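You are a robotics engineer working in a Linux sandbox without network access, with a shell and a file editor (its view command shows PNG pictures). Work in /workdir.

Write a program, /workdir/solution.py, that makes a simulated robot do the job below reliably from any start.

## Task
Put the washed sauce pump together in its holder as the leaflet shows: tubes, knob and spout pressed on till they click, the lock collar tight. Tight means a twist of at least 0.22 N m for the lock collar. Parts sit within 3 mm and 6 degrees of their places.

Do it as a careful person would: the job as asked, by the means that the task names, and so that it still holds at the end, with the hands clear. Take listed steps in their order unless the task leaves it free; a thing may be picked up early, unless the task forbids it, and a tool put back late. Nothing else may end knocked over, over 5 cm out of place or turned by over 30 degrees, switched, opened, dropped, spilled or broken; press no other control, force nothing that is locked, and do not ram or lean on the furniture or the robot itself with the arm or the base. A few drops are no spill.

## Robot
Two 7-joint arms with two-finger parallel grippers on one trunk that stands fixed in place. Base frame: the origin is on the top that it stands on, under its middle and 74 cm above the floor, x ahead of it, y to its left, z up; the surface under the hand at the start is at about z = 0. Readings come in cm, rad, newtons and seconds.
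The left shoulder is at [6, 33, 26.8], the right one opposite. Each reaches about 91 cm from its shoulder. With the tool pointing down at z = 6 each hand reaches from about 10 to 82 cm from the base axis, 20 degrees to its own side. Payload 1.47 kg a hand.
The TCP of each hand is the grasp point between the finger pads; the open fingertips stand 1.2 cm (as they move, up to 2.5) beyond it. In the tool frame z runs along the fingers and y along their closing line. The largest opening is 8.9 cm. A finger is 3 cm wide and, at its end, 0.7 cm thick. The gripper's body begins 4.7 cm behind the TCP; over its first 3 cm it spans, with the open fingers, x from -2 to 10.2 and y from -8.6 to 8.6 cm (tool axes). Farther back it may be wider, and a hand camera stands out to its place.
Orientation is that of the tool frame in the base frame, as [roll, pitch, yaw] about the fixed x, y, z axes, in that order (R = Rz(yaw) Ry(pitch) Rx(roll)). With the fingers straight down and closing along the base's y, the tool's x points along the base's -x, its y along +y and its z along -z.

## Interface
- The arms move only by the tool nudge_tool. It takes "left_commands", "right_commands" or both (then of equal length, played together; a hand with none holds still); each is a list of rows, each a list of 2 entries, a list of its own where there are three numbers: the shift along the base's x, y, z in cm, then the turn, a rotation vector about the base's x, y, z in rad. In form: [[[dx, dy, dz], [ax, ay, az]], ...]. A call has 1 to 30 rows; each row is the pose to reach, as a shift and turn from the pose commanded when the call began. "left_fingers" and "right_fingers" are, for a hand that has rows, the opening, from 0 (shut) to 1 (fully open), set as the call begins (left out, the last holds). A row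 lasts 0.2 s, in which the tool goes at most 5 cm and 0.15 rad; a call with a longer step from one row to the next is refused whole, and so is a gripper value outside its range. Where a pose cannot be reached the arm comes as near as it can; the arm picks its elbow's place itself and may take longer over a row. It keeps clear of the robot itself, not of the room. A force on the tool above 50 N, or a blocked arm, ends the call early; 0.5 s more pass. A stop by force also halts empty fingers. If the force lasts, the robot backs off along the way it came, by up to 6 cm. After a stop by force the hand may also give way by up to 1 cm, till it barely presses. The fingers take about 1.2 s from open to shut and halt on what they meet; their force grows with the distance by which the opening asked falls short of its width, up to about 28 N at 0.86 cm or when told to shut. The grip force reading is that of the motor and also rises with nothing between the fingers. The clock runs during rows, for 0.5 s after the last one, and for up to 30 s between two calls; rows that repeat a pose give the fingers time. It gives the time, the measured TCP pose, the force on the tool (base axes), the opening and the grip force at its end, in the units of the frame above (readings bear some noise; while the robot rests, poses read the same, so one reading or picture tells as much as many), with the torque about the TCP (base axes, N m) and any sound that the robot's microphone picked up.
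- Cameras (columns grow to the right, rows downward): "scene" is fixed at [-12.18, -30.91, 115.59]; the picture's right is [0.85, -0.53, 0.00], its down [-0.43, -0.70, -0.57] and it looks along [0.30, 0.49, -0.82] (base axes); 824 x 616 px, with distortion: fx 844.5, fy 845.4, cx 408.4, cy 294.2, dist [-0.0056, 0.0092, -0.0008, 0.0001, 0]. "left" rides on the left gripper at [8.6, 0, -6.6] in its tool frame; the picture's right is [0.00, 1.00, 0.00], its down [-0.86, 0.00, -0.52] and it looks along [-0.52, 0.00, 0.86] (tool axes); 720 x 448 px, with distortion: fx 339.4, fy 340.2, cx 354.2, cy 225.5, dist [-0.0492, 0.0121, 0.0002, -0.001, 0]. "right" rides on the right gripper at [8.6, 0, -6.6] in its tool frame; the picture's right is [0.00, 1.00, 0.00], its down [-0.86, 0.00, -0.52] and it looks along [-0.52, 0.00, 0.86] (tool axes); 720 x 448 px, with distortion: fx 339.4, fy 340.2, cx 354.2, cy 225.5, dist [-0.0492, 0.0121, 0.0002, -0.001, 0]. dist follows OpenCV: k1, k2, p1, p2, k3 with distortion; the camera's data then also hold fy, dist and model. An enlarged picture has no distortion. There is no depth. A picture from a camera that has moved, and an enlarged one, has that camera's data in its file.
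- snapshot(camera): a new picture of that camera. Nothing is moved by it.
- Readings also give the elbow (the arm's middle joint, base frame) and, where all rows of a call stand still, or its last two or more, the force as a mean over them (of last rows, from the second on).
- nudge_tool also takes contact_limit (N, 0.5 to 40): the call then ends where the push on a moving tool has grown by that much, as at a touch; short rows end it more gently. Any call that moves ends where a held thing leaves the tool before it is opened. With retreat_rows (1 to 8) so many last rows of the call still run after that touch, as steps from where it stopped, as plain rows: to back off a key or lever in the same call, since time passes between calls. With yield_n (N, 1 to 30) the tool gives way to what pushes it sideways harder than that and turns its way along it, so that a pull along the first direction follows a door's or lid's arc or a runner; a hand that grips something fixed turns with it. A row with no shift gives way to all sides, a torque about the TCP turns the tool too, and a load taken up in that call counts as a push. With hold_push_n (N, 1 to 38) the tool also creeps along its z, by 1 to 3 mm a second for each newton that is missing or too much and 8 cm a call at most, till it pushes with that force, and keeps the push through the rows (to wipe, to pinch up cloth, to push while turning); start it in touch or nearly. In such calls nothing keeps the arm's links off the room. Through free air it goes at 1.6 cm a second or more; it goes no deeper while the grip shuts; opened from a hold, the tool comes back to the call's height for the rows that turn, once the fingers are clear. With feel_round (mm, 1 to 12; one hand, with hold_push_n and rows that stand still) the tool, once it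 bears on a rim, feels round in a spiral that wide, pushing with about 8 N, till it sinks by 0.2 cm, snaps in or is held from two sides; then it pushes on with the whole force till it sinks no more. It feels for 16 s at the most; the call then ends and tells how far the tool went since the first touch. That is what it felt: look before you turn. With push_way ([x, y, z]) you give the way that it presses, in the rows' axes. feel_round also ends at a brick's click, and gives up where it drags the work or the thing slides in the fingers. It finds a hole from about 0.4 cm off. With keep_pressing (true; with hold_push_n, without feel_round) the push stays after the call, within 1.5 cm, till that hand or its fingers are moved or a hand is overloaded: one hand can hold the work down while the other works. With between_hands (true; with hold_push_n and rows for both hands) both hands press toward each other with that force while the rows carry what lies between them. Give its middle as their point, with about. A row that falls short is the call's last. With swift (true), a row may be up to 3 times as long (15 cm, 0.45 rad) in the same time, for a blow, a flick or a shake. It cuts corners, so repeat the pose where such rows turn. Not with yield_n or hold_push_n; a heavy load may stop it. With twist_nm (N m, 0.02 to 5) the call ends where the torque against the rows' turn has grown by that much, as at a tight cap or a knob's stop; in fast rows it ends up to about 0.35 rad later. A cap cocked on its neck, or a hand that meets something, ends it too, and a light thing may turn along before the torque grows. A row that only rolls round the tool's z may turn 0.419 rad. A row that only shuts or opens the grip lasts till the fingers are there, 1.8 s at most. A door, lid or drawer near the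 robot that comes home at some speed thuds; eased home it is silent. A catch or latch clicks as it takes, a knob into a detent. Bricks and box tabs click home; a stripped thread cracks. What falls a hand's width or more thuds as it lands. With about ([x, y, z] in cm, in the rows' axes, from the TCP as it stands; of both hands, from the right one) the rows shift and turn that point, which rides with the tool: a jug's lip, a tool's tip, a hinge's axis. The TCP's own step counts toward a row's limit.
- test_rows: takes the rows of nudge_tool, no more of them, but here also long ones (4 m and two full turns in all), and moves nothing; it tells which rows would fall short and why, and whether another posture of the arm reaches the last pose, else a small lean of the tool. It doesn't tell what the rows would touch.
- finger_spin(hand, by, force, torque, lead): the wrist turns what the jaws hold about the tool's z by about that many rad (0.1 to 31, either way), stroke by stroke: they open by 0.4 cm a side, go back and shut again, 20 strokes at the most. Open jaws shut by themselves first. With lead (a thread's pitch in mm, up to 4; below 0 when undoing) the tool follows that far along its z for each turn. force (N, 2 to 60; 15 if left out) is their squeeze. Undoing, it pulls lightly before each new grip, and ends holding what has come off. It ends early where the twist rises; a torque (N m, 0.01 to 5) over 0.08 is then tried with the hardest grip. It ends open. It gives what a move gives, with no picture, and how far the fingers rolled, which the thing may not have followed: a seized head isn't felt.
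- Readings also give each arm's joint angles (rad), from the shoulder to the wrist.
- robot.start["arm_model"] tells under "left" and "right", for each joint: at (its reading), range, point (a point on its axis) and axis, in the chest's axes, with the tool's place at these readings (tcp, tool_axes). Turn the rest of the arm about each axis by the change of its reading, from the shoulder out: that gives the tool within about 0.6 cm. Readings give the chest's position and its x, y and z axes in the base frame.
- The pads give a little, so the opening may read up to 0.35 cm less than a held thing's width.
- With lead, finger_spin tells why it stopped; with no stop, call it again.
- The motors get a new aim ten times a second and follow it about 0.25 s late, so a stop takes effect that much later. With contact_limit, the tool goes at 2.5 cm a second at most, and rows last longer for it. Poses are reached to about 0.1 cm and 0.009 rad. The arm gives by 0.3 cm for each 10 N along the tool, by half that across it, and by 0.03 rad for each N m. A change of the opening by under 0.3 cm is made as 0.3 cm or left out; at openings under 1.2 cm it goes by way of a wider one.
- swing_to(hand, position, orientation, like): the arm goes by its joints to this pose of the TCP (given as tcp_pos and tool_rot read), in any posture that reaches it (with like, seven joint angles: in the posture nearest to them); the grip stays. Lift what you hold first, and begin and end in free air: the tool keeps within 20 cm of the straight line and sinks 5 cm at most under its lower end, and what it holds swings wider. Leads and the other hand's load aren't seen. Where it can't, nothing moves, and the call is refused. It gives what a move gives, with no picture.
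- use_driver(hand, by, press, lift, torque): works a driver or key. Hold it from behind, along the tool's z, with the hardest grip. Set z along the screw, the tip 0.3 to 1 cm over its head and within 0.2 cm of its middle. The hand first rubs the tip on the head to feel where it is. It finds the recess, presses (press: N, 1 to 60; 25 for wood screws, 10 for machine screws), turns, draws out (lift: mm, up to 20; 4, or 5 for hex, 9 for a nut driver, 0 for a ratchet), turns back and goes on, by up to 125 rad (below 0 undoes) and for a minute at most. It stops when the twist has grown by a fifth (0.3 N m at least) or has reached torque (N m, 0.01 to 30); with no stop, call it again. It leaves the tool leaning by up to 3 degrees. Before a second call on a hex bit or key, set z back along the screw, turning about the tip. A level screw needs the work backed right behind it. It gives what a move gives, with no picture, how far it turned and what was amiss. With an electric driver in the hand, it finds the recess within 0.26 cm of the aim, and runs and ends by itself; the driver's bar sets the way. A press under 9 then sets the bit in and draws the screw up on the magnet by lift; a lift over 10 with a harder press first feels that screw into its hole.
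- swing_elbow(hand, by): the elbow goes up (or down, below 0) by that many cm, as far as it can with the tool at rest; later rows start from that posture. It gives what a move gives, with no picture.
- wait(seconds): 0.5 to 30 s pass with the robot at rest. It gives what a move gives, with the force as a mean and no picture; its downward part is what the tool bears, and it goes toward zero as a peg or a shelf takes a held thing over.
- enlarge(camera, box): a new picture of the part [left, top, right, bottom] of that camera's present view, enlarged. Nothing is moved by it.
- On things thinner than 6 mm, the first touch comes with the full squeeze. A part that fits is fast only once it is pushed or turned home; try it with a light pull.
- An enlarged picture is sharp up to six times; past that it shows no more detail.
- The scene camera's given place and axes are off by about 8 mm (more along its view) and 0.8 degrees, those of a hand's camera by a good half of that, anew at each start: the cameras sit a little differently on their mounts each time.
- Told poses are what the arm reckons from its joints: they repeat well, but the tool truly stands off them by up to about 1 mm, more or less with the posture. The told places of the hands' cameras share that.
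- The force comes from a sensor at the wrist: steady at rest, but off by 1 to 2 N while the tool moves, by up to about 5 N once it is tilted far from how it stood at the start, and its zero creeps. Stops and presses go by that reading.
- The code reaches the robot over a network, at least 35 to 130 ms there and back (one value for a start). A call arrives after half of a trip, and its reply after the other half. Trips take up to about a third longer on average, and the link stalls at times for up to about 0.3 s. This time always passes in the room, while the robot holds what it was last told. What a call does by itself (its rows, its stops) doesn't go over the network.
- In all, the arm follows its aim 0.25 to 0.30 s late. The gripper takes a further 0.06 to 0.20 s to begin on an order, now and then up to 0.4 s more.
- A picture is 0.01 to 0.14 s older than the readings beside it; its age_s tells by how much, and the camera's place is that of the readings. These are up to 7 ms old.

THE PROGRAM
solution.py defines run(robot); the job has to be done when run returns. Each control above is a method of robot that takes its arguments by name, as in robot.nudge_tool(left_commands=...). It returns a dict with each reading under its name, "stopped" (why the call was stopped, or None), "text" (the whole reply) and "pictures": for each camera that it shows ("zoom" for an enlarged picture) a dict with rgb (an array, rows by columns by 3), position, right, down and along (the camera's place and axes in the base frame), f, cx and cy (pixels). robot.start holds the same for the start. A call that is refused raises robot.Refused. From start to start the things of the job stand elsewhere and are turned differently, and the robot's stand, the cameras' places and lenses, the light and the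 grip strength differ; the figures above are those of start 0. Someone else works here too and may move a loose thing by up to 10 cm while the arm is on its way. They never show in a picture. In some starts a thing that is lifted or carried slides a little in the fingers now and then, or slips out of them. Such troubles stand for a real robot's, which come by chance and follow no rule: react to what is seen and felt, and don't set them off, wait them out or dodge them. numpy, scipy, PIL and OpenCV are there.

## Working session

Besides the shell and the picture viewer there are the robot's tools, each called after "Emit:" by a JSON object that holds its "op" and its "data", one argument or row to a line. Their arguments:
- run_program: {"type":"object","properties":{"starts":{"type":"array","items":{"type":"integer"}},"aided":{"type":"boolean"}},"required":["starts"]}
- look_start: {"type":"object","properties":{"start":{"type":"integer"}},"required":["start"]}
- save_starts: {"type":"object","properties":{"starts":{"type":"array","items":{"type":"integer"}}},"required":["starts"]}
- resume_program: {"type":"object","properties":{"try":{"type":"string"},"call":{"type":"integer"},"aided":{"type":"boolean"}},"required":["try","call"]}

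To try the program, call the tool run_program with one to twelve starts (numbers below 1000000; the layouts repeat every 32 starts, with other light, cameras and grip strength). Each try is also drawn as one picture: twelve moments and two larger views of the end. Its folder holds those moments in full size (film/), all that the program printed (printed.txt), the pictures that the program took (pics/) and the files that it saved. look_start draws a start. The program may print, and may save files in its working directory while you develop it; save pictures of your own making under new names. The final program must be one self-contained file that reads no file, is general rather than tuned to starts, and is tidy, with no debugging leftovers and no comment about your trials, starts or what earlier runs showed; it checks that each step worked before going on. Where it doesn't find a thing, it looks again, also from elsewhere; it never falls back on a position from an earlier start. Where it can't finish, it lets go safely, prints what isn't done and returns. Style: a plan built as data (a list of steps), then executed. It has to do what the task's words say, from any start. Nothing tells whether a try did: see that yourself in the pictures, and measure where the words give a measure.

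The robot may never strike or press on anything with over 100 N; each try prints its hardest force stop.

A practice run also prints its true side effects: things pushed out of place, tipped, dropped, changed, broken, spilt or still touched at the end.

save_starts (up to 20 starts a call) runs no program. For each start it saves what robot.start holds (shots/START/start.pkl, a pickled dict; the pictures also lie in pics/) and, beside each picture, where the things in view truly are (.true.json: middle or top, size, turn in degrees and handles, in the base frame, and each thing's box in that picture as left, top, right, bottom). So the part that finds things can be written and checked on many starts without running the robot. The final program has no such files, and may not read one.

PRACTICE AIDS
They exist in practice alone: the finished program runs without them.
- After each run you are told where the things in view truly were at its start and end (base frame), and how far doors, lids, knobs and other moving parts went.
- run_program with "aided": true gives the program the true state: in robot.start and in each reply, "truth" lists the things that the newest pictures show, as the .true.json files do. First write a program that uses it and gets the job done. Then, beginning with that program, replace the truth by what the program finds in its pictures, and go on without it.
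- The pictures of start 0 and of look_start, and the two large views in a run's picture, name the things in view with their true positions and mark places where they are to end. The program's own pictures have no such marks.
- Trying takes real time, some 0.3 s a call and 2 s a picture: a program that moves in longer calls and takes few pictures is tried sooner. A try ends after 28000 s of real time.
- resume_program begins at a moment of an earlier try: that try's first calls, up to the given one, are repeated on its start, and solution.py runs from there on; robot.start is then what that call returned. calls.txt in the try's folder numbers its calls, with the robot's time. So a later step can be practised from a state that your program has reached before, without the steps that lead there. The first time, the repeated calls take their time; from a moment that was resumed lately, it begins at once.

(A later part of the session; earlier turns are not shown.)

```bash
cd /workdir && cat src/d_vision.py
```

```text
# ---------------------------------------------------------------- pictures

SLANTS = 8          # edges are sorted into so many directions
CELL = 4            # pixels to a cell of the maps of colours and of what is in the way


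def ramp(value, low, high):
    return np.clip((value - low) / (high - low), 0, 1)


def colour_maps(rgb):
    """For each colour, how well each pixel fits it (0 to 1), with the table taken as white."""
    image = cv2.resize(rgb, None, fx=0.5, fy=0.5, interpolation=cv2.INTER_AREA).astype(np.float32) + 4
    pale = image[-largest(-image) > 0.72 * largest(image)]
    pale = pale[pale[:, 1] >= np.percentile(pale[:, 1], 35)] if len(pale) else np.full((1, 3), 200)
    image /= np.median(pale, 0)
    light = largest(image)
    r, g, b = np.moveaxis(image, 2, 0) / (light + 0.08)
    maps = {"red": ramp(r - np.maximum(g, b), 0.15, 0.35), "green": ramp(g - np.maximum(r, b), 0.06, 0.2),
            "yellow": ramp(np.minimum(r, g) - b, 0.06, 0.16) * ramp(light, 0.45, 0.7),
            "blue": ramp(b - r, 0.17, 0.35)}
    maps["steel"] = 1 - np.maximum.reduce(list(maps.values()))
    maps.update({name: cv2.dilate(maps[name], np.ones((2, 2))) for name in ("red", "green", "yellow")})
    maps["black"] = maps["steel"] * ramp(light, 0.8, 0.6)
    return {name: (255 * fits).astype(np.uint8) for name, fits in maps.items()}


def edge_maps(image):
    """For each direction and then for any, the distance of each pixel from an edge of that direction, in quarter pixels."""
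    dx, dy = (cv2.Sobel(image, cv2.CV_16S, *order) for order in ((1, 0), (0, 1)))
    best = (dx.astype(np.float32) ** 2 + dy.astype(np.float32) ** 2).argmax(2)[..., None]
    dx, dy = (np.take_along_axis(d, best, 2)[..., 0] for d in (dx, dy))
    floor = max(3.5 * np.median(np.hypot(dx, dy)), 0.11 * np.median(image))
    edges = cv2.Canny(dx, dy, floor, 1.8 * floor, L2gradient=True) > 0
    slant = np.arctan2(dx, -dy) * SLANTS / np.pi
    maps = [~edges | (np.abs((slant - k + SLANTS / 2) % SLANTS - SLANTS / 2) > 0.85) for k in range(SLANTS)] + [~edges]
    return np.array([(4 * cv2.distanceTransform(m.astype(np.uint8), cv2.DIST_L2, 3).clip(0, 63)).astype(np.uint8)
                     for m in maps])


def camera_pose(picture):
    axes = Rotation.from_matrix(np.transpose([picture[name] for name in ("right", "down", "along")]))
    return pose(picture["position"], axes.as_matrix())


class View:
    """A picture, made ready for matching shapes to it; balls (x, y, z, radius) stand for the robot."""

    def __init__(self, picture, mount_error, balls):
        rgb = np.ascontiguousarray(picture["rgb"])
        self.size = np.array(rgb.shape[1::-1])
        self.f, self.centre = np.array([picture["f"], picture.get("fy", picture["f"])]), (picture["cx"], picture["cy"])
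        if picture.get("dist") is not None:
            K = np.array([[self.f[0], 0, self.centre[0]], [0, self.f[1], self.centre[1]], [0, 0, 1]])
            rgb = cv2.undistort(rgb, K, np.array(picture["dist"], float))
        self.told, self.mount_error = camera_pose(picture), mount_error
        self.balls, self.fingers, self.tool = balls, [], None
        self.image = cv2.GaussianBlur(rgb, (0, 0), 0.8)
        self.colours, self.edges = colour_maps(rgb), edge_maps(self.image)
        busy = cv2.blur((self.edges[SLANTS] < 4).astype(np.float32), (2 * round(self.f[0] / 90) + 1,) * 2)[::2, ::2]
        self.colours["coil"] = (self.colours["steel"] * ramp(busy, 0.1, 0.3)).astype(np.uint8)
        self.drawn, self.ranges = {}, None

    @property
    def camera(self):
        return self.told @ self.mount_error

    def pixels(self, points):
        """For points in the camera's frame, their pixels and whether they lie in the picture."""
        u, v = (points[..., k] / np.maximum(points[..., 2], 1) * float(self.f[k]) + float(self.centre[k]) for k in (0, 1))
        return u, v, (points[..., 2] > 1) & (u > 1) & (v > 1) & (u < self.size[0] - 3) & (v < self.size[1] - 3)

    def robot_ranges(self, rays, limit=np.inf):
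        """How many of their lengths rays from the camera go until they meet the robot."""
        eye, lengths = self.camera[:3, 3], np.linalg.norm(rays, axis=1)
        ways, radii = (self.balls[:, :3] - eye).astype(np.float32), self.balls[:, 3].astype(np.float32)
        along = unit(rays).astype(np.float32) @ ways.T
        hit = (along > 0) & (np.sum(ways ** 2, 1) - along ** 2 < radii ** 2)
        met = np.where(hit, along - radii / 2, np.inf).min(1, initial=np.inf) / lengths
        return np.min([met] + [thing.trace(eye, rays, limit) for thing in self.fingers], 0)

    def draw(self, things):
        """Notes how far off the robot and these things are in each cell of the picture."""
        v, u = np.mgrid[CELL / 2:self.size[1] + CELL / 2:CELL, CELL / 2:self.size[0] + CELL / 2:CELL]
        rays = np.c_[(np.c_[u.ravel(), v.ravel()] - self.centre) / self.f, np.ones(u.size)] @ self.camera[:3, :3].T
        drawn, self.drawn = self.drawn, {}
        for thing in (None, *things):
            key = thing and (thing.kind, thing.T.tobytes(), self.mount_error.tobytes())
            if key not in drawn:
                drawn[key] = (thing.trace(self.camera[:3, 3], rays) if thing else self.robot_ranges(rays)).astype(np.float16)
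            self.drawn[key] = drawn[key]
        self.ranges = np.min(list(self.drawn.values()), 0).astype(np.float32).reshape(u.shape)

    def sample(self, points):
        """For points in the camera's frame, their whole pixels and whether they can be seen."""
        u, v, seen = self.pixels(points)
        u, v = ((w + 0.5).astype(np.int32) * seen for w in (u, v))
        return u, v, seen & (points[..., 2] < self.ranges.take(v // CELL * self.ranges.shape[1] + u // CELL) + 0.4)

    def evidence(self, shape, poses, tolerance, count):
        """For poses of a shape: the sum and the weight of the votes of its edges, and of its colours."""
        relative = (inverse(self.camera) @ poses).astype(np.float32)
        R, origin = relative[:, :3, :3], relative[:, None, :3, 3]
        places, tangents, facing = shape.outline(-(origin @ R)[:, 0], count)
        places, tangents = apply(relative, places), tangents @ np.swapaxes(R, 1, 2)
        u, v, seen = self.sample(places)
        du, dv = (tangents[..., k] - places[..., k] / np.maximum(places[..., 2], 1) * tangents[..., 2] for k in (0, 1))
        slant = np.rint(np.arctan2(dv, du) * (SLANTS / np.pi)).astype(np.int32)
        width = 4 * np.hypot(1.2, tolerance * self.f[0] / np.maximum(origin[..., 2], 5), dtype=np.float32)
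        pixel, area = v * int(self.size[0]) + u, int(self.size.prod())
        along, across = (1 / (1 + (self.edges.take((slant + k & SLANTS - 1) * area + pixel) / width) ** 2)
                         for k in (0, SLANTS // 2))
        weight = (seen & facing) * np.minimum(np.abs(du) + np.abs(dv), 1)
        votes = [(weight * (along - 0.35 * across)).sum(1), weight.sum(1), 0, 0]
        for colour, points in shape.paints:
            u, v, seen = self.sample(apply(relative, points))
            votes[2] += (self.colours[colour][v // 2, u // 2] * seen).sum(1) / 255
            votes[3] += seen.sum(1)
        return np.array(np.broadcast_arrays(*votes))

    def outline(self, thing, others):
        """The places and tangents of those edge points of a thing that are in sight, in its own frame."""
        camera = self.camera
        eye = camera[:3, 3]
        places, tangents, seen = (found[0] for found in thing.shape.outline(local(thing.T, eye)[None]))
        rays = apply(thing.T, places) - eye
        seen &= self.pixels(rays @ camera[:3, :3])[2]
        seen &= np.abs(np.sum(unit(rays) * (tangents @ thing.T[:3, :3].T), 1)) < 0.95
        seen[seen] = self.robot_ranges(rays[seen], 1) > 1
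        for other in (thing, *others) if seen.any() else ():
            seen[seen] = other.trace(eye, rays[seen], 1) > 1
        return places[seen], tangents[seen]

    def offsets(self, places, tangents, span):
        """For edge points: the direction across the edge, how far off that way (within about span)
        the picture has an edge, how clear that is, and the size of a pixel there."""
        camera = self.camera
        across = unit(np.cross(places - camera[:3, 3], tangents))
        pixel = local(camera, places)[:, 2] / self.f[0]
        reach = np.hypot(span, 1.5 * pixel)
        marks = np.linspace(-2, 2, 1 + 2 * int(np.clip(np.mean(2.5 * reach / pixel), 5, 40)))
        lines = places[:, None] + (reach[:, None] * marks)[..., None] * across[:, None]
        profile = 0
        for along in (-0.07, 0, 0.07):
            u, v, _ = self.pixels(local(camera, lines + along * tangents[:, None]).astype(np.float32))
            profile += cv2.remap(self.image, u, v, cv2.INTER_LINEAR, borderMode=cv2.BORDER_REPLICATE) / 3
        slope = np.linalg.norm(np.gradient(profile, marks[1] - marks[0], axis=1), axis=2) * (pixel / reach)[:, None]
        left, middle, right = slope[:, :-2], slope[:, 1:-1], slope[:, 2:]
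        faint = (2.5 + 0.028 * profile[:, 1:-1, 1]) * max(1, 0.5 + 2.5 * span)
        clearness = (middle >= np.maximum(left, right)) * middle ** 2 / (middle ** 2 + faint ** 2)
        peak = np.arange(len(places)), (clearness * np.exp(-marks[1:-1] ** 2 / 2)).argmax(1)
        between = 0.5 * (left - right)[peak] / np.minimum((left - 2 * middle + right)[peak], -1e-6)
        offset = reach * (marks[1:-1][peak[1]] + between.clip(-0.5, 0.5) * (marks[1] - marks[0]))
        return across, offset, clearness[peak], pixel


def nudged(T, twist, about):
    return shifted(turned(T, twist[..., 3:], about), twist[..., :3])


def fit(thing, views, slack, span, others=(), axes=np.eye(3), pivot=None, mount_slack=0.0):
    """Moves a thing so that its edges lie on those of the pictures; gives the share of them that do.

    slack is how far it is expected to shift along and turn about the given axes.  With
    mount_slack the error of the camera's mount, which the views share, is fitted as well."""
    start, mount = thing.T, views[0].mount_error.copy()
    pivot = thing.middle if pivot is None else pivot
    scales, x = np.r_[slack, np.broadcast_to(mount_slack, 6)], np.zeros(12)
    spans = np.geomspace(span, 0.05, 3 + int(np.log2(span / 0.05)))
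    for span in spans:
        if span in spans[[0, -2]]:
            outlines = [(view, *view.outline(thing, others)) for view in views]
        rows = [np.zeros((0, 15))]
        for view, places, tangents in (outline for outline in outlines if len(outline[1])):
            places = apply(thing.T, places)
            across, offset, clearness, pixel = view.offsets(places, tangents @ thing.T[:3, :3].T, span)
            eye, R = view.camera[:3, 3], view.camera[:3, :3]
            rows.append(np.c_[across @ axes, np.cross(places - pivot, across) @ axes, -across @ R,
                              -np.cross(places - eye, across) @ R, offset, clearness, np.hypot(0.02, 0.5 * pixel)])
        rows = np.concatenate(rows)
        J, (offset, clearness, noise) = rows[:, :12] * scales, rows[:, 12:].T
        step = np.zeros(12)
        for _ in range(4):
            weight = 0.15 * clearness / noise ** 2 / (1 + ((offset - J @ step) / np.hypot(span / 2, noise)) ** 2) ** 2
            step = np.linalg.solve(J.T * weight @ J + np.eye(12), J.T * weight @ offset - x)
        x += step
        twists = (x * scales).reshape(4, 3)
        thing.T = nudged(start, (twists[:2] @ axes.T).ravel(), pivot)
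        views[0].mount_error[:] = mount @ pose(twists[2], rotation(twists[3]))
    return np.sum(clearness / (1 + ((offset - J @ step) / (2 * noise)) ** 4)) / (len(rows) + 5)


# ---------------------------------------------------------------- finding things

# The ways in which a part can lie on the table, as turns about its x and then about y (degrees).
RESTS = {
    "ball": ((0, 0),), "barrel": ((0, 0), (0, 87), (0, 180)), "tube": ((0, 0), (0, 93), (0, 180)),
    "spring": ((0, 0), (0, 90)), "plunger": ((0, 0), (0, 96)), "cover": ((0, 0),),
    "collar": ((0, 0), (0, 90), (0, 180)), "ring": ((0, 0), (0, 90)),
    "knob": ((0, 0), (0, 63), (0, 90), (0, 180)), "spout": ((0, 0), (90, 9), (-90, 9), (180, 4)),
}


def rests(kind):
    """The poses in which a part lies on the table, with the middle of its main solid over the origin."""
    shape = SHAPES[kind]
    axes = Rotation.from_euler("xy", RESTS[kind], degrees=True).as_matrix()
    core = (shape.solids[0].low + shape.solids[0].high) / 2
    return pose(-(axes @ core) * [1, 1, 0] - apply(pose(axes=axes), shape.skin(0.3))[..., 2].min(1)[:, None] * UP, axes)


def match(shape, poses, views, tolerance, count, doubt=0.04):
    """How well the pictures show a shape at each of these poses (0 to 1); doubt weighs what is out of sight."""
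    votes, middles = np.zeros((4, len(poses))), apply(poses, shape.middle[None])[:, 0]
    for view in views:
        u, v, _ = view.pixels(points := local(view.camera, middles))
        margin = 0.5 * shape.reach * view.f[0] / points[:, 2].clip(3)
        within = np.flatnonzero((points[:, 2] > 3) & (np.abs(np.c_[u, v] - view.size / 2)
                                                     < view.size / 2 + margin[:, None]).all(1))
        for chunk in np.array_split(within, 1 + len(within) * count // 30000) if len(within) else ():
            votes[:, chunk] += view.evidence(shape, poses[chunk], tolerance, count)
    doubt *= np.sqrt(len(views))
    colour = votes[2] / (votes[3] + doubt * 16) if shape.paints else 1
    count = min(count, shape.edge_count)
    return votes[0] / (votes[1] + doubt * count) * (0.15 + 0.85 * colour ** 2)


def hints(colour, points, views):
    """For points, the share of the views that show that colour and an edge close by."""
    votes, seeing = np.zeros(len(points)), np.zeros(len(points))
    for view in views:
        u, v, seen = view.sample(seen_as := local(view.camera, points))
        width = view.f[0] / np.median(seen_as[seen, 2]) if seen.any() else 1
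        near = cv2.dilate(view.colours[colour], np.ones((int(0.5 * width) + 1,) * 2))[v // 2, u // 2] / 255
        votes += seen * near * (view.edges[SLANTS, v, u] < min(250, 4 * 1.7 * width))
        seeing += seen
    return votes / (seeing + 0.2)


def distinct(kind, poses, scores, count, apart):
    """The best poses that differ from each other."""
    ends = {"ball": [], "ring": [], "spring": [], "cover": [(4, 0, 0)], "spout": [(4, 0, 0), (0, 0, 0)]}
    marks = apply(poses, np.array([SHAPES[kind].middle, *ends.get(kind, [(0, 0, 0)])])).reshape(len(poses), -1)
    chosen, left = [], np.argsort(-scores)[:100 * count]
    while len(left) and len(chosen) < count:
        chosen.append(left[0])
        left = left[np.linalg.norm(marks[left] - marks[left[0]], axis=1) > apart]
    return poses[chosen]


def climb(kind, poses, rate, spread, freedom=np.ones(6)):
    """The few best poses that random steps, ever smaller, lead to from the best of these."""
    shape = SHAPES[kind]
    poses = distinct(kind, poses, rate(poses, 0.8 * spread, 36), 70, 2 * spread)
    freedom = freedom / np.repeat([1, max(0.8 * shape.reach, 2.5)], 3)
    for keep in (50, 36, 24, 16, 10, 7, 5, 4):
        twists = RANDOM.normal(size=(len(poses), 36, 6)) * RANDOM.uniform(0.2, 1.2, (len(poses), 36, 1))
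        twists[:, 0] = 0
        tries = nudged(poses[:, None], spread * freedom * twists, apply(poses, shape.middle[None]))
        scores = rate(tries.reshape(-1, 4, 4), 0.7 * spread, 110).reshape(len(poses), -1)
        poses = distinct(kind, tries[np.arange(len(poses)), scores.argmax(1)], scores.max(1), keep, 0.8)
        spread *= 0.78
    return poses


def place_fixture(kind, views, middles, yaws, spread, blur):
    """The likeliest pose of a thing that stands flat on the table, in views that disagree by about blur."""
    def rate(poses, tolerance, count):
        return match(SHAPES[kind], poses, views, max(tolerance, blur), 2 * count, doubt=0.8)

    guesses = pose(middles[:, None], spin(yaws)).reshape(-1, 4, 4) @ pose(-SHAPES[kind].middle * [1, 1, 0])
    poses = climb(kind, guesses, rate, spread, np.array([1, 1, 0, 0, 0, 1]))
    return Thing(kind, poses[0]), rate(poses[:1], blur, 200)[0]


def first_guesses(kind, views, region, reliefs):
    """Poses of a part, lying in each of its ways, wherever in the region the pictures hint at it."""
    shape, guesses = SHAPES[kind], []
    core = (shape.solids[0].low + shape.solids[0].high) / 2
    spots = region(np.clip(0.2 * shape.reach, 0.45, 1.0))
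    tops = [relief.top(spots, 0.8).clip(None, 3)[:, None] for relief in reliefs]
    places = np.r_[spots + tops[0] * UP, (spots + tops[1] * UP)[(tops[1] > tops[0] + 0.3)[:, 0]]]
    for rest in rests(kind):
        likely = places[hints(shape.solids[0].colour, places + apply(rest, core[None]), views) > 0.5]
        turns = spin(ROUND if kind in ("cover", "spout") or 0.1 < lean(rest) < 3 else ROUND[:1])
        level = (pose(likely[:, None], turns) @ rest).reshape(-1, 4, 4)
        leaning = level[RANDOM.integers(len(level), size=min(8 * len(level), 6000))] if len(level) else level
        twists = RANDOM.normal((0, 0, 0.3, 0, 0, 0), (0.3, 0.3, 0.4, 0.35, 0.35, 0.1), (len(leaning), 6))
        guesses += [level, nudged(leaning, twists, apply(leaning, core[None])[:, 0])]
    return np.concatenate(guesses)


def search(kind, views, region, fixed, others):
    """The likeliest place of a part in a region, and a score for it (0 to 1).

    fixed are the things that it may lie on but not under, others the rest of the known things."""
    shape, ground, everything = SHAPES[kind], Relief(fixed), Relief(fixed + others)
    hull = scatter(shape.skin(0.3), 40)
    inner = shape.middle + 0.8 * (hull - shape.middle)
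    for view in views:
        view.draw(fixed + others)

    def rate(poses, tolerance, count):
        scores = match(shape, poses, views, tolerance, count)
        best = np.argsort(-scores)[:6000]
        points, middles = apply(poses[best], hull), apply(poses[best], shape.middle[None])[:, 0]
        sunk, afloat = -ground.gap(points, 0.1) - 0.2 - tolerance, everything.gap(points, 0.4) - 0.2
        faults = 0.06 * sunk.clip(0, 5) + 0.04 * afloat.clip(0)
        for other in others:
            apart = np.linalg.norm(middles - other.middle, axis=1)
            near = np.flatnonzero(apart < shape.reach + other.shape.reach)
            inside = other.shape.depth(local(other.T, apply(poses[best[near]], inner))) > -0.1
            faults[near] += 0.5 * inside.mean(1) + (apart[near] < 0.9) * (other.kind == kind)
        rated = np.full(len(poses), -9.0)
        rated[best] = scores[best] - faults
        return rated

    guesses = first_guesses(kind, views, region, (ground, everything))
    if not len(guesses):
        return None, 0
    poses = climb(kind, guesses, rate, np.clip(0.15 * shape.reach, 0.45, 0.75))
    scores = rate(poses, 0.07, 300)
    things = [Thing(kind, T) for T in poses[scores >= scores.max() - 0.12]]
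    qualities = np.array([refine(thing, views, everything, fixed + others) for thing in things])
    scores = (rate(np.array([thing.T for thing in things]), 0.06, 400) + qualities) / 2
    return things[scores.argmax()], scores.max()


def refine(thing, views, relief, others, span=0.2):
    """Fits a lying part to the pictures: flat on the table or the rack, unless they show it to be propped up."""
    free, turn = Thing(thing.kind, thing.T), 0.25 / max(thing.shape.reach, 2.5)
    best = fit(free, views, [span, span, 0.2, turn, turn, turn], span, others)
    if thing.kind == "ball":
        free.T = pose(free.middle - free.shape.middle)
    thing.T, ways = free.T, rests(thing.kind)
    up = free.T[2, :3]
    if thing.kind in ("cover", "spout"):
        ups = ways[:, 2, :3]
    else:
        ups = ways[:, 2, :3] @ spin(azimuth(-up)).T
    nearest = ups[np.argmax(ups @ up)]
    level = Thing(thing.kind, turned(free.T, tipping(free.T[:3, :3] @ nearest, UP), free.middle))
    lowest = level.points(0.3)[:, 2].min()
    floor = min((0, RACK), key=lambda z: abs(z - lowest))
    if abs(lowest - floor) < 0.45 and nearest @ up > 0.98:
        level.T = shifted(level.T, (floor - lowest) * UP)
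        quality = fit(level, views, [span, span, 0, 0, 0, turn], span, others)
        points = level.points(0.3)
        likely = (np.abs(relief.top(points, 0.3) - floor).max() < 0.1
                  or np.abs(points - free.points(0.3))[:, 2].max() < 0.22)
        if quality > best - (0.2 if likely else 0.05) and abs(relief.gap(points, 0.1)) < 0.9:
            thing.T, best = level.T, quality
    thing.T = shifted(thing.T, max(0, -thing.points(0.3)[:, 2].min()) * UP)
    return best
```

```bash
cd /workdir && cat src/e_scene.py src/h_plan.py
```

```text
# ---------------------------------------------------------------- what stands where

# Where each part's lower end lies in the finished pump, in the foot's frame.
SEATS = {"ball 1": (*BIG, 2.65), "ball 2": (*SMALL, 2.65), "barrel": (*BIG, 2.6), "tube": (*SMALL, 2.6),
         "spring": (*BIG, 4.1), "plunger": (*BIG, 8.6), "cover": (0, 0, 10.5), "collar": (*BIG, 11.4),
         "ring 1": (*BIG, 13.0), "ring 2": (*BIG, 14.2), "knob": (*BIG, 17.45), "spout": (*SMALL, 13.25)}
# The order in which parts are looked for, and the least score at which each counts as found.
WANTED = {"cover": 0.42, "knob": 0.4, "spout": 0.42, "plunger": 0.36, "barrel": 0.42, "tube": 0.42,
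          "ring 1": 0.3, "ring 2": 0.3, "ball 1": 0.35, "ball 2": 0.35, "collar": 0.45, "spring": 0.45}
# Where the hand stops to look over the table: x, y and yaw (degrees) in the station's frame.
SURVEY = ((16, 28, 180), (-5.4, 20, 180), (-5.4, 0, 180), (-5.4, -20, 180), (16, -28, 180), (3, -10, -90),
          (13.4, -20, 0), (-7, -20, 0), (13.4, 0, 0), (-7, 20, 0), (13.4, 20, 0), (3, 18, 90))
SECOND_SURVEY = ((24, 32, 180), (4, 34, 135), (-14, 30, 180), (-14, 8, 135), (-14, -12, 180), (0, -32, -135),
                 (20, -34, -135), (22, -26, -45), (4, -32, 0), (-14, -10, -45), (8, 10, 45), (20, 30, 45))
SURVEY_HEIGHT = 31.0
TABLE = ((-36, -39.5), (34, 38.5))          # the corners of this job's part of the table
LEAFLET_RANGE = ((25, -18), (36, 8))        # where the leaflet's middle may stand
WORK_ROOM = (7.5, 9.0)                      # so far round the foot's middle the hand needs room
TUBE_PEG = (14.5, 16, RACK)
MOUNT_SLACK = (0.4, 0.4, 0.8, 0.01, 0.01, 0.01)


def kind_of(name):
    return name.split()[0]


def grid(low, high, spacing):
    return np.stack(np.meshgrid(*(steps(a, b, spacing) for a, b in zip(low, high)), 0.0), -1).reshape(-1, 3)


class Scene:
    """What is known of the things on the table, and the looking that keeps it so."""

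    def __init__(self, rig):
        self.rig, self.arm = rig, rig.left
        self.mount = inverse(self.arm.tool) @ camera_pose(rig.readings["pictures"]["left"])
        self.mount_error = np.eye(4)
        self.station = self.foot = None
        self.leaflets = []
        self.parts, self.built = {}, set()
        self.stale = False          # whether something may have moved since the last survey

    # -- things

    def fixtures(self):
        return [self.station, self.foot, Thing("neighbour", self.station.T), Thing("mast", pose()), *self.leaflets]

    def things(self, without=None):
        return self.fixtures() + [part for part in self.parts.values() if part is not without]

    def loose(self):
        return [name for name in self.parts if name not in self.built]

    def seat(self, name):
        return self.foot.T @ pose(SEATS[name], spin(-np.pi / 2))

    def pump(self, before=None):
        """The parts of the finished pump, or those that are built in before a given one."""
        return [Thing(kind_of(name), self.seat(name)) for name in itertools.takewhile(lambda name: name != before, SEATS)]

    def lying_on(self, part):
        """The names of the loose parts that lie over this one."""
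        own, found = Relief([part]), []
        for name in self.loose():
            other = self.parts[name]
            if other is not part and np.linalg.norm(other.middle - part.middle) < other.shape.reach + part.shape.reach:
                points = other.points(0.3)
                heights = own.top(points, 0.1)
                if np.sum(heights > 0) > 3 and np.mean((points[:, 2] - heights)[heights > 0]) > 0:
                    found.append(name)
        return found

    def crowds_the_foot(self, part):
        """Whether a part lies on the foot, or stands where the hand has to go."""
        x, y, z = np.abs(local(self.foot.T, part.points(0.5))).T
        return np.any(((x < WORK_ROOM[0]) & (y < WORK_ROOM[1]) & (z > 3.8)) | ((x < 3) & (y < 5.5)))

    def lose(self, name):
        self.parts.pop(name, None)
        self.built.discard(name)
        self.stale = True

    # -- pictures

    def view(self, picture, own=True):
        """A picture of the working hand's camera, or of another, with the robot as it stands."""
        arms = [np.c_[arm.balls(arm.joints[None])[0], arm.radii][(arm.link < 6) | (arm is not self.arm) | (not own)]
                for arm in (self.rig.left, self.rig.right)]
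        view = View(picture, self.mount_error if own else np.eye(4), np.concatenate(arms + [POLE_BALLS]))
        if own:
            view.tool = view.told @ inverse(self.mount)
            view.fingers = [Thing(finger_shape(round(self.arm.width, 1)), view.tool)]
        return view

    def picture(self, *things, margin=1.2):
        """A new picture of the hand's camera, enlarged round the given points if there are any."""
        self.rig.call("wait", seconds=0.5)
        lens = self.rig.first_pictures["left"]
        if things:
            points = local(self.arm.tool @ self.mount @ self.mount_error, np.concatenate(things))
            depth, size = points[:, 2:].clip(3), np.array(lens["rgb"].shape[1::-1]) - 1
            pixels = lens["f"] * points[:, :2] / depth + (lens["cx"], lens["cy"])
            low = (pixels - lens["f"] * margin / depth).min(0).clip(0, size)
            high = (pixels + lens["f"] * margin / depth).max(0).clip(0, size)
            half = size / 2 * max(((high - low) / size).max(), 0.25)
            middle = ((low + high) / 2).clip(half, size - half)
            if half[0] < 0.45 * size[0]:
                box = np.r_[middle - half, middle + half].round().astype(int).tolist()
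                return self.view(self.rig.call("enlarge", camera="left", box=box)["pictures"]["zoom"])
        return self.view(self.rig.call("snapshot", camera="left")["pictures"]["left"])

    def tour(self, stops):
        """Pictures from those of the survey's stops that the hand can reach."""
        arm, relief, views = self.arm, Relief(self.things()), []
        for x, y, yaw in stops:
            k = arm.polar(self.station.T @ pose((x, y, SURVEY_HEIGHT), downward(np.radians(yaw)))[None])
            k[:, [0, 3]] = k[:, [0, 3]].clip([29, -2.7], [62, 2.7])
            if arm.go(arm.from_polar(k)[0], relief, floor=SURVEY_HEIGHT - 4, opening=WIDEST):
                views.append(self.picture())
        return views

    # -- finding the fixtures

    def place_station(self, views, middles, yaws):
        for view in views:
            view.draw([])
        plates, score = place_fixture("plates", views, middles, yaws, 1.6, 1.0)
        self.station, self.foot = Thing("station", plates.T), Thing("foot", plates.T)
        return score

    def find_station(self):
        """Finds the blue holder and rack roughly, in pictures taken from where the robot stands."""
        pictures = [self.rig.call("snapshot", camera=name)["pictures"][name] for name in ("scene", "left", "right")]
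        score = self.place_station([self.view(picture, own=False) for picture in pictures],
                                   grid((10, -40), (60, 70), 2.0), ROUND)
        (x0, y0), (x1, y1) = LEAFLET_RANGE
        self.leaflets = [Thing("leaflet", self.station.T @ pose((x - SHAPES["leaflet"].middle[0], y, 0)))
                         for x in (x0 + 3, x1 - 3) for y in (y0, y1)]
        return score > 0.04

    def calibrate(self, views):
        """Fits the station, the error of the camera's mount and the leaflet to the pictures of a survey."""
        first = Thing("plates", self.station.T)
        self.place_station(views, first.middle * [1, 1, 0] + grid((-4, -4), (4, 4), 1.0),
                           azimuth(first.T[:3, 0]) + steps(-0.15, 0.15, 0.05))
        fits = []
        for depth in (0, 1.2, -1.2):
            self.mount_error[:] = pose((0, 0, depth))
            plates = Thing("plates", self.station.T)
            for span in (2.0, 0.6):
                quality = fit(plates, views, [1, 1, 0, 0, 0, 0.05], span, mount_slack=MOUNT_SLACK)
            fits.append((quality, plates.T, self.mount_error.copy()))
        quality, self.station.T, self.mount_error[:] = max(fits, key=lambda found: found[0])
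        self.foot.T = self.station.T
        for view in views:
            view.draw([self.station])
        leaflet, score = place_fixture("leaflet", views, apply(self.station.T, grid(*LEAFLET_RANGE, 0.8)),
                                       azimuth(self.station.T[:3, 0]) + steps(-0.16, 0.16, 0.03), 0.7, 0.2)
        if score > 0.1:
            self.leaflets = [leaflet]
        return quality > 0.62

    # -- finding the parts

    def spots(self, spacing):
        """Points of the table where a part may lie."""
        spots = apply(self.station.T, grid(*TABLE, spacing))
        return spots[(spots[:, 0] > -7) & (Relief(self.fixtures() + self.bases()).top(spots, 0.1) < 5)]

    def bases(self):
        return [Thing("base", pose(arm.shoulder * [1, 1, 0])) for arm in (self.rig.left, self.rig.right)]

    def shown(self, part, views):
        """How well the pictures show a part where it is taken to be (0 to 1), and how much of it is in sight."""
        others = self.things(without=part)
        sight = sum(len(view.outline(part, others)[0]) for view in views) / part.shape.edge_count
        for view in views:
            view.draw(others)
        quality = fit(Thing(part.kind, part.T), views, np.zeros(6), 0.05, others)
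        return (quality + match(part.shape, part.T[None], views, 0.06, 400)[0]) / 2, sight

    def take_stock(self, views):
        """Forgets the parts that a survey does not show where they were, and looks for all that are missing."""
        for name in self.loose():
            score, sight = self.shown(self.parts[name], views)
            if sight > 0.4 and score < WANTED[name]:
                self.lose(name)
        tube = Thing("tube", self.station.T @ pose(TUBE_PEG))
        if "tube" not in self.parts and fit(tube, views, [0.2, 0.2, 0, 0.02, 0.02, 0], 0.2, self.fixtures()) > 0.45:
            self.parts["tube"] = tube
        for name in (name for name in WANTED if name not in self.parts):
            fixed = self.fixtures() + self.bases() + [self.parts[built] for built in self.built if built != "cover"]
            part, score = search(kind_of(name), views, self.spots, fixed, list(self.parts.values()))
            if score > WANTED[name]:
                self.parts[name] = part
        self.stale = False

    def look_closely(self, name):
        """Brings a loose part's pose up to date from a new picture."""
        part = self.parts[name]
        view, others = self.picture(part.points(1.0)), self.things(without=part)
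        refine(part, [view], Relief(others), others, span=0.3)
        score, sight = self.shown(part, [view])
        if sight > 0.08 and score < 0.8 * WANTED[name]:
            self.lose(name)
            raise Trouble(f"the {part.kind} is not where it was")

    def measure_load(self, view, slack):
        """Fits the thing in the hand to a picture; slack is in tool axes.  False if the picture does not bear it out."""
        load, grip = self.arm.load, apply(view.tool, (tip(self.arm.width) - 0.6) * UP[None])[0]
        held = Thing(load.kind, view.tool @ load.T)
        quality = fit(held, [view], slack, max(slack[:3]), self.things(), view.tool[:3, :3], grip)
        if quality > 0.35:
            load.T = inverse(view.tool) @ held.T
        return quality > 0.35


# ---------------------------------------------------------------- the job

PLAN = [
    Step("the table", "survey"),
    Step("the foot", "clear_foot"),
    Step("ball 1", "drop_in", onto=(("foot", 1.45),), home=1.5),
    Step("ball 2", "drop_in", onto=(("foot", 1.45),), home=1.5),
    *(Step(name, "lay_ready") for name in ("cover", "barrel", "plunger", "spring", "tube", "collar", "ring 1", "ring 2",
                                           "knob", "spout")),
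    Step("barrel", "press_on", onto=(("foot", 1.5),), home=1.2, peek=(-1.5, 0, 0)),
    Step("tube", "press_on", onto=(("foot", 1.5),), home=1.2, peek=(0, 3, 0)),
    Step("spring", "drop_in", onto=(("barrel", 8.4),), home=5.5, firm=2.0),
    Step("plunger", "slide_on", onto=(("barrel", 3.9),), home=2.0, firm=5.0, rests_on="spring"),
    Step("cover", "slide_on", onto=(("tube", 4.1), ("barrel", 2.0)), home=1.0, peek=(-5, 0, -3)),
    Step("collar", "screw_on", onto=(("plunger", 5.9), ("barrel", 1.1)), home=0.8, peek=(-1, 0, -1)),
    Step("ring 1", "slide_on", onto=(("plunger", 5.6),), home=2.0),
    Step("ring 2", "slide_on", onto=(("plunger", 4.4),), home=2.0),
    Step("knob", "press_on", onto=(("plunger", 1.15),), home=0.7),
    Step("spout", "press_on", onto=(("tube", 1.35),), home=0.8, peek=(0, 3.5, 0)),
]


def run(robot):
    builder, troubles = Builder(robot), Counter()
    while (left := [step for step in PLAN if not builder.has_done(step)]) and troubles[left[0]] < TRIES:
        troubles[left[0]] += not builder.carry_out(left[0])
    builder.withdraw()
    print("not done: " + ", ".join(step.part for step in left if step.onto) if left else "the pump is put together")
```

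```bash
cd /workdir && cat src/f_handling.py
```

```text
# ---------------------------------------------------------------- taking and setting down

@dataclass
class Grasp:
    """A way to take a part: the tool's pose in the part's frame, the width held and the opening to come with."""
    T: np.ndarray
    width: float
    opening: float


# How each part is held when it is built in: its width there, and the point (x, z) between the fingertips.
FITTING = {"ball": (1.3, 0, 0.25), "barrel": (3.6, 0, 8.0), "tube": (1.6, 0, 8.0), "spring": (2.5, 0, 3.2),
           "plunger": (1.0, 0, 7.2), "cover": (5.6, 2, 0.2), "collar": (4.7, 0, 0.5), "ring": (2.6, 0, 0.25),
           "knob": (3.8, 0, 1.1), "spout": (2.8, 0, 0.9)}
# Where a part can be held to be moved, the best place first: its width, and a point (x, z) between the pads.
HOLDS = {
    "ball": ((1.3, 0, 0.65),),
    "barrel": tuple((3.6, 0, z) for z in (9.2, 5.0, 4.0, 2.4, 0.9)),
    "tube": (*((1.6, 0, z) for z in (9.8, 5.0, 11.3, 3.5)), (2.8, 0, 1.0)),
    "spring": ((2.5, 0, 3.3), (2.5, 0, 2.25)),
    "plunger": (*((1.0, 0, z) for z in (7.5, 5.5, 4.0, 9.2, 2.5)), (2.9, 0, 0.7)),
    "cover": tuple((5.6, x, 0.6) for x in (0, 2, -2, 4, -4)),
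    "collar": ((4.7, 0, 1.1), (4.7, 0, 0.5)),
    "ring": ((2.6, 0, 0.8),),
    "knob": ((3.8, 0, 2.0), (2.2, 0, 0.7)),
    "spout": ((2.8, 0, 2.0), (2.8, 0, 0.9)),
}
KEYED = ("cover", "spout")          # the parts that are not round
TWO_ENDED = ("spring", "ring")      # the parts that have no top and bottom
SQUAT = ("ring", "collar", "knob", "spout")     # the parts that may be let go a little over the table
# The cover can also be pinched lengthwise, with a finger's corner in its big hole: middle (x) and width.
PINCHES = ((-4.87, 2.26), (2.87, 6.26))
# Where on the pad an anchor may lie (across, back from the tip), and what that costs.
PAD_SPOTS = ((0, 1.2, 0), (0, 0.7, 0.2), (0, 0.4, 0.4), (0.7, 0.7, 0.6), (-0.7, 0.7, 0.6), (0.8, 0.4, 1.0),
             (-0.8, 0.4, 1.0), (1.2, 0.3, 2.0), (-1.2, 0.3, 2.0))
# How far each finger opens, the margin round the gripper, and what that costs.
CLEARANCES = ((1.0, 1.2, 0), (0.9, 0.6, 0.4), (0.6, 0.4, 1.0), (0.35, 0.2, 2.5))
FREE_RANGE = ((-17, -34, 0), (17, 35, 2 * np.pi))       # where parts may be set down: x, y, yaw in the station's frame
STEEPEST = np.radians(64)
EASY = 2.6          # a grasp that costs less has room to spare
SQUEEZE = 1.0       # so far under a part's width the fingers are told to shut
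SHOVE = 6.0         # so far a part is pushed where no grasp fits
EMPTY_FLOOR = 12.0  # the empty hand crosses the table no lower than this


def end_for_end(kind):
    return turned(pose(), [0, np.pi, 0], SHAPES[kind].middle)


def pinches(middle, width):
    """Tool poses in the cover's frame that put the fingers' corners into its thickness, on its centre line."""
    pitches = np.radians([22, 30, 40, 50, -22, -30, -40, -50])
    axes = downward(np.array([-np.pi / 2, np.pi / 2]))[:, None] @ rotation(np.outer(pitches, [0, 1, 0]))
    corners = np.c_[-1.6 * np.sign(pitches), 0 * pitches, 0 * pitches + tip(width)]
    aside = (0.6 / np.tan(2 * pitches) * [[1], [-1]])[..., None] * [0, 1, 0]
    return pose((middle, 0, 0.17) + aside - (axes @ corners[..., None])[..., 0], axes).reshape(-1, 4, 4)


def fouls(shape, grasps, width):
    """For grasps, whether the fingers would shut on or beside an edge that stands out beyond the width."""
    x, y, z = np.abs(apply(inverse(grasps), shape.creases[:, 0]) - (tip(width) - 3) * UP).T
    return ((x < 1.75) & (y > width / 2 + 0.1) & (y < width / 2 + 1.7) & (z < 3.3)).any(0)


@functools.cache
def grasp_tables(kind, fitting):
    """The ways to hold a part: for each, the width held, tool poses in the part's frame and their costs."""
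    if fitting and kind != "ball":
        (width, x, z), yaws = FITTING[kind], ROUND[:1] if kind in KEYED else ROUND
        return [(width, pose((x, 0, z + tip(width)), downward(yaws)), 0 * yaws)]
    yaws = ROUND[::12] if kind == "cover" else ROUND
    axes = (downward(yaws)[:, None] @ rotation(np.outer(ROUND, [0, 1, 0]))).reshape(-1, 3, 3)
    tables = {}
    for (rank, (width, x, z)), (across, back, cost) in itertools.product(enumerate(HOLDS[kind]), PAD_SPOTS):
        grasps = pose((x, 0, z) - axes @ (across, 0, tip(width) - back), axes)
        grasps = grasps[~fouls(SHAPES[kind], grasps, width) & (back < 0.5 or kind != "ball")]
        grasps = np.r_[grasps, end_for_end(kind) @ grasps] if kind in TWO_ENDED else grasps
        tables.setdefault(width, []).append((grasps, np.full(len(grasps), 0.1 * rank + cost)))
    return ([(width, *map(np.concatenate, zip(*found))) for width, found in tables.items()]
            + [(width, pinches(middle, width), 1.0) for middle, width in PINCHES if kind == "cover"])


def levelled(part):
    """The pose of a round part spun about its own axis so that its y axis is level."""
    if part.kind == "ball":
        return pose(part.middle - part.shape.middle)
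    if part.kind in KEYED:
        return part.T
    T = part.T @ end_for_end(part.kind) if part.kind in TWO_ENDED and lean(part.T) > 2 else part.T
    axis = T[:3, 2]
    return pose(T[:3, 3], rotation(tipping(UP, axis)) @ spin(azimuth(axis) if 0.4 < lean(T) < 2.7 else 0.0))


def is_upright(part):
    return lean(levelled(part)) < 0.06


def lift_needed(tools, hand):
    """For tool poses, how much higher the gripper has to be to stay over the table; endless if it leans too far."""
    fingers, body = ((tools[..., 2, :3] @ corners_of(points).T).min(-1) + tools[..., 2, 3]
                     for points in (hand.fingers, hand.body))
    steep = (np.pi - lean(tools) < STEEPEST) & (np.abs(tools[..., 2, 1]) < 0.55)
    return np.where(steep, np.maximum(0.14 - fingers, 0.8 - body).clip(0), np.inf)


def landings(kind, grasps, width):
    """For grasps, the best way to set the part down, upright if that can be: its cost, its pose at
    the origin, and how far over the table it has to be let go."""
    ways = rests(kind)
    costs = np.where(lean(ways) < 0.1, 0, 3 + 4 * lean(ways))
    if kind in TWO_ENDED:
        ways, costs = np.r_[ways, ways @ end_for_end(kind)], np.r_[costs, costs]
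    spins = np.pi / 2 - azimuth(grasps[:, :3, 1]) + [[0], [np.pi]]
    ways = (ways[:, None, None] @ pose(axes=spin(spins * (kind not in KEYED)))).reshape(2 * len(ways), -1, 4, 4)
    tools = ways @ grasps
    lifts = lift_needed(tools, Hand(width))
    costs = np.repeat(costs, 2)[:, None] + 1.5 * (np.pi - lean(tools)) + 3 * np.abs(tools[..., 2, 1]) + 1.2 * lifts + (lifts > 0)
    costs[lifts > (1.7 if kind in SQUAT else 0)] = np.inf
    best = costs.argmin(0), np.arange(len(grasps))
    return costs[best], ways[best], lifts[best]


def clear_grasps(part, fitting, obstacles, failed):
    """The grasps that the gripper has room for, each after its cost; tool poses like the failed ones cost more."""
    own, others, found = Relief([part]), Relief(obstacles), []
    for width, grasps, costs in grasp_tables(part.kind, fitting):
        tools, shut = part.T @ grasps, Hand(width)
        costs = costs + 1.5 * (np.pi - lean(tools)) + 6 * np.abs(tools[:, 2, 1])
        costs += sum(3 * (np.linalg.norm((tools - tool) * [2, 2, 2, 1], axis=(1, 2)) < 1.5) for tool in failed)
        keep = np.flatnonzero(lift_needed(tools, shut) == 0)
        keep = keep[shut.clears(others, tools[keep], 0.1)]
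        keep = keep[part.shape.depth(apply(grasps[keep], shut.fingers)).max(1, initial=0) < 0.07]
        if len(keep) and not fitting:
            costs[keep] += landings(part.kind, grasps[keep], width)[0]
            keep = keep[costs[keep] < np.inf]
        for gap, margin, cost in CLEARANCES:
            hand = Hand(width + 2 * gap)
            fits = hand.clears(others, tools[keep], margin)
            fits[fits] = hand.clears(own, tools[keep[fits]], 0.2)
            found += [(costs[k] + cost, Grasp(grasps[k], width, width + 2 * gap)) for k in keep[fits]]
            keep = keep[~fits]
    return found


def clear_shoves(part, obstacles, count=8000):
    """Ways to push a part toward open ground with the shut fingers: cost, and the first and last tool pose."""
    others, hand, points, ways = Relief(obstacles), Hand(0.0), part.points(0.3), spin(ROUND)[:, :, 0]
    lanes = points + steps(0, SHOVE, 0.5)[:, None, None] * ways[:, None, None]
    free = np.flatnonzero(others.gap(lanes, 0.1).min(1) > min(0, others.gap(points, 0.1)) - 0.15)
    if not len(free):
        return []
    chosen, aims = RANDOM.choice(free, count), RANDOM.choice(points, count) - 0.5 * UP
    room, rear, ways = others.distance(lanes[:, -1]).min(1)[chosen], (points @ ways.T).min(0)[chosen], ways[chosen]
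    tools = pose(axes=rotation(RANDOM.normal(0, 0.45, (count, 3)) * [1, 1, 0]) @ downward(RANDOM.uniform(0, 2 * np.pi, count)))
    corners = apply(tools, corners_of(hand.fingers))
    behind = np.sum(aims * ways, 1) - rear + RANDOM.uniform(0.8, 3, count)
    tools = shifted(tools, aims - behind[:, None] * ways - corners[np.arange(count), corners[..., 2].argmin(1)])
    costs = (0.5 * (5 - room).clip(0) + 1.5 * (np.pi - lean(tools)) + aims[:, 2] - points[:, 2].min()
             + 2 * np.abs(np.cross(aims - part.middle, ways)[:, 2]) / part.shape.reach)
    keep = np.flatnonzero(lift_needed(shifted(tools, -0.1 * UP), hand) == 0)
    for along in steps(0, SHOVE + 1.5, 0.6):
        keep = keep[hand.clears(others, shifted(tools[keep], along * ways[keep]), 0.3)]
    keep = keep[hand.clears(Relief([part]), tools[keep], 0.3)]
    return [(costs[k], (tools[k], shifted(tools[k], (SHOVE + 1.5) * ways[k]))) for k in keep]


class Handler:
    """Takes parts up and sets them down."""

    def __init__(self, scene):
        self.scene, self.arm = scene, scene.arm
        self.holding = None         # the name of the part in the hand
        self.failed = []            # the tool poses of grasps that have not worked

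    # -- planning

    def reachable(self, options, tool_of, relief):
        """Those of the options (cost, choice) whose tool pose the arm reaches, the cheapest first."""
        options = sorted(options, key=lambda option: option[0])
        for first in range(0, len(options), 120):
            costs = self.arm.approaches(np.array([tool_of(choice) for _, choice in options[first:first + 120]]), relief)[0]
            yield from sorted(((cost + 0.5 * effort, choice) for (cost, choice), effort in zip(options[first:], costs)
                               if effort < np.inf), key=lambda option: option[0])

    def grasps(self, part, fitting, obstacles):
        part.T = levelled(part)
        return self.reachable(clear_grasps(part, fitting, obstacles, self.failed), lambda grasp: part.T @ grasp.T,
                              Relief(obstacles + [part]))

    def cheapest(self, part, fitting, obstacles):
        return next(self.grasps(part, fitting, obstacles), (np.inf,))[0]

    def shoves(self, part):
        others = self.scene.things(without=part)
        return self.reachable(clear_shoves(part, others), lambda ends: ends[0], Relief(others))

    def free_places(self, part, grasp):
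        """Poses for a part at free spots of the table where the arm can set it down with this grasp."""
        scene = self.scene
        things = scene.things(without=part) + scene.pump() + scene.bases()
        relief, (_, (resting,), (lift,)) = Relief(things), landings(part.kind, grasp.T[None], grasp.width)
        resting = shifted(resting, -Thing(part.kind, resting).middle * [1, 1, 0])
        marks = RANDOM.uniform(*FREE_RANGE, (4000, 3))
        places = scene.station.T @ pose(marks * [1, 1, 0], spin(marks[:, 2])) @ resting
        outlines, spots = apply(places, scatter(part.shape.skin(0.3), 24)), places[:, :3, 3]
        room = relief.distance(outlines).min(1)
        out = np.linalg.norm((spots - self.arm.shoulder)[:, :2], axis=1)
        costs = (0.5 * (6 - room).clip(0) + 0.3 * (np.abs(out - 41) - 13).clip(0) + RANDOM.uniform(0, 0.7, len(room))
                 + 0.15 * (17 - np.linalg.norm(marks[:, :2], axis=1)).clip(0)
                 + 0.01 * np.linalg.norm(spots - part.middle, axis=1))
        fits = (room > 1.8) & (largest(np.abs(local(scene.station.T, outlines)) - (*WORK_ROOM, 99)).min(1) > 0.5)
        fits[fits] = Hand(grasp.width + 1.6).clears(relief, shifted(places[fits] @ grasp.T, (lift + 0.3) * UP), 0.8)
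        return (place for _, place in self.reachable(zip(costs[fits], places[fits]),
                                                     lambda place: shifted(place @ grasp.T, lift * UP), relief))

    def good_places(self, part, grasp):
        """The free places, first those from which the part is easy to take for building in or for standing up."""
        obstacles, poor = self.scene.things(without=part) + self.scene.pump(), []
        for place in itertools.islice(self.free_places(part, grasp), 30):
            moved = Thing(part.kind, place)
            cost = self.cheapest(moved, is_upright(moved), obstacles) - EASY * (not is_upright(moved))
            if cost < EASY:
                yield place
            else:
                poor.append((cost, place))
        yield from (place for _, place in sorted(poor, key=lambda option: option[0]))

    def lookout(self, tool, opening, relief):
        """A pose drawn back from a grasp, from which the hand's camera sees the part."""
        hand, above = Hand(opening), shifted(tool, 2.5 * UP)
        for rise in (0, 2, 4, 6):
            lookout = shifted(above, rise * UP - 4 * tool[:3, 2])
            way = pose(np.linspace(above[:3, 3], lookout[:3, 3], 8)[1:], tool[:3, :3])
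            if hand.clears(relief, way, 0.2).all():
                return lookout
        return shifted(tool, 6.5 * UP)

    def is_handy(self, name):
        """Whether a part stands upright and can be taken as it is built in, beside the pump as it will then be."""
        scene, part = self.scene, self.scene.parts[name]
        if not is_upright(part) or scene.lying_on(part) or scene.crowds_the_foot(part):
            return False
        others = scene.things(without=part)
        cost = self.cheapest(part, True, others + scene.pump(before=name))
        return cost < EASY or cost < self.cheapest(part, False, others) + 0.5

    def neighbours(self, part, waiting):
        """The names of the loose parts near this one, the nearest first."""
        apart = {name: np.linalg.norm(self.scene.parts[name].middle - part.middle) - self.scene.parts[name].shape.reach
                 for name in self.scene.loose() if name not in waiting}
        return sorted((name for name in apart if apart[name] < part.shape.reach + 8), key=apart.get)

    def in_the_way(self, part, waiting):
        """The names of the loose parts that keep the gripper from this one."""
        near = {name: self.scene.parts[name] for name in self.neighbours(part, waiting)}
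        fixed = [thing for thing in self.scene.things(without=part) if thing not in near.values()]
        for _, grasp in self.grasps(part, False, fixed):
            hand, tools = Hand(grasp.opening), (part.T @ grasp.T)[None]
            return [name for name in near if not hand.clears(Relief([near[name]]), tools, 0.6)[0]]
        return []

    # -- moves

    def approach(self, part, fitting):
        """Goes to the lookout of the best grasp that works, and gives that grasp or None."""
        relief, others = Relief(self.scene.things()), self.scene.things(without=part)
        grasps = (grasp for _, grasp in itertools.islice(self.grasps(part, fitting, others), 40)
                  if fitting or next(self.free_places(part, grasp), None) is not None)
        for grasp in itertools.islice(grasps, 6):
            tool = part.T @ grasp.T
            if self.arm.go(self.lookout(tool, grasp.opening, relief), relief, [shifted(tool, 2.5 * UP), tool],
                           EMPTY_FLOOR, grasp.opening):
                return grasp
        return None

    def take(self, name, fitting):
        """Takes a part up, as it is built in or to move it; False if there is no grasp for it."""
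        arm, scene, part = self.arm, self.scene, self.scene.parts[name]
        grasp = self.approach(part, fitting)
        if not grasp:
            return False
        scene.look_closely(name)
        tool = part.T @ grasp.T
        if not arm.move(shifted(tool, 2.5 * UP), contact_limit=4):
            arm.settle(shifted(tool, 2.5 * UP))
            arm.sink(tool, 0.4, 4)
        reached = np.linalg.norm(arm.tool[:3, 3] - tool[:3, 3]) < 0.3
        if reached:
            arm.fingers(grasp.width - SQUEEZE)
        if not reached or abs(arm.width - grasp.width) > 0.3:
            arm.fingers(grasp.opening)
            arm.rise(3)
            scene.lose(name)
            self.failed.append(tool)
            raise Trouble(f"the fingers did not {'shut on' if reached else 'reach'} the {part.kind}")
        held = inverse(arm.tool) @ part.T
        held[:3, :3] = rotation([1, 0, 1] * turn_between(held, inverse(grasp.T))) @ held[:3, :3]
        held[1, 3] = inverse(grasp.T)[1, 3]
        if part.kind == "ball":
            held = pose(Thing("ball", held).middle, downward(0.0)) @ pose(-part.shape.middle)
        arm.load, arm.load_width, self.holding = Thing(part.kind, held), arm.width, name
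        del scene.parts[name]
        if fitting:
            scene.measure_load(scene.picture(arm.held.points(1.0)), [0.3, 0.12, 0.02, 0.005, 0.01, 0.05])
        arm.rise(2.5)
        return True

    def let_go(self, gap):
        """Opens the fingers by so much a side."""
        arm = self.arm
        self.scene.parts[self.holding] = arm.held
        arm.load = self.holding = None
        arm.fingers(arm.load_width + 2 * gap)

    def set_down(self):
        """Sets the part in the hand down on a free spot."""
        arm, scene, name = self.arm, self.scene, self.holding
        grasp, relief = Grasp(inverse(arm.load.T), arm.width, arm.width), Relief(scene.things())
        lift = landings(arm.load.kind, grasp.T[None], grasp.width)[2][0]
        for place in itertools.islice(self.good_places(arm.held, grasp), 8):
            tool = shifted(place @ grasp.T, lift * UP)
            if arm.go(shifted(tool, 1.5 * UP), relief, [tool]):
                break
        else:
            raise Trouble(f"no free place was found for the {arm.load.kind}")
        scene.measure_load(scene.picture(arm.held.points(1.0)), [0.15, 0.05, 0.3, 0.01, 0.08, 0.02])
        tool = shifted(place @ inverse(arm.load.T), lift * UP)
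        arm.move(shifted(tool, 1.2 * UP))
        arm.sink(shifted(tool, -0.8 * UP), 0.2, 2.5)
        self.let_go(0.8)
        scene.parts[name].T = place
        arm.travel(arm.line(arm.aim, shifted(arm.aim, 2.5 * UP), self.lookout(arm.aim, arm.width, Relief(scene.things()))))
        scene.look_closely(name)

    def shove(self, name):
        """Pushes a part along the table with the shut fingers; False if there is no room for that."""
        arm, scene = self.arm, self.scene
        for _, (start, end) in itertools.islice(self.shoves(scene.parts[name]), 12):
            if arm.go(shifted(start, 4 * UP), Relief(scene.things()), [start, end], EMPTY_FLOOR, 0.0):
                if not arm.sink(start, 0.4, 4):
                    arm.sink(end, 0.3, 7)
                    arm.move(shifted(arm.aim, 0.5 * unit((start - end)[:3, 3])))
                arm.rise(4)
                scene.lose(name)
                return True
        return False

    def move_aside(self, name, waiting=()):
        """Moves a part to a free spot and stands it up there; where no grasp fits, it makes room or pushes the part."""
        scene, part = self.scene, self.scene.parts[name]
        blockers = [other for other in scene.lying_on(part) if other not in waiting]
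        if not blockers and self.take(name, False):
            return self.set_down()
        blockers = blockers or self.in_the_way(part, (name, *waiting))
        if not blockers and not self.shove(name):
            blockers = self.neighbours(part, (name, *waiting))
            if not blockers:
                raise Trouble(f"no grasp was found for the {part.kind}")
        return self.move_aside(blockers[0], (*waiting, name)) if blockers else None

    def locate(self, name):
        """Makes sure that the table is known and this part is found on it."""
        scene = self.scene
        if scene.stale:
            scene.take_stock(scene.tour(SURVEY))
        if name not in scene.parts and "cover" in scene.loose() and scene.parts["cover"].middle[2] > 0.6:
            self.move_aside("cover")
            scene.take_stock(scene.tour(SURVEY))
        if name not in scene.parts:
            scene.take_stock(scene.tour(SECOND_SURVEY))
        if name not in scene.parts:
            scene.stale = True
            raise Trouble(f"the {kind_of(name)} was not found")

    def make_handy(self, name):
        for _ in range(6):
            self.locate(name)
            if self.is_handy(name):
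                return
            self.move_aside(name)
        raise Trouble(f"the {kind_of(name)} could not be laid ready")

    def empty_hand(self):
        """After a trouble: notes a part that has left the fingers, or sets down one that is still in them."""
        arm = self.arm
        if arm.load_gone:
            self.scene.lose(self.holding)
            arm.load = self.holding = None
            arm.rise(3)
        elif arm.load:
            self.set_down()
```

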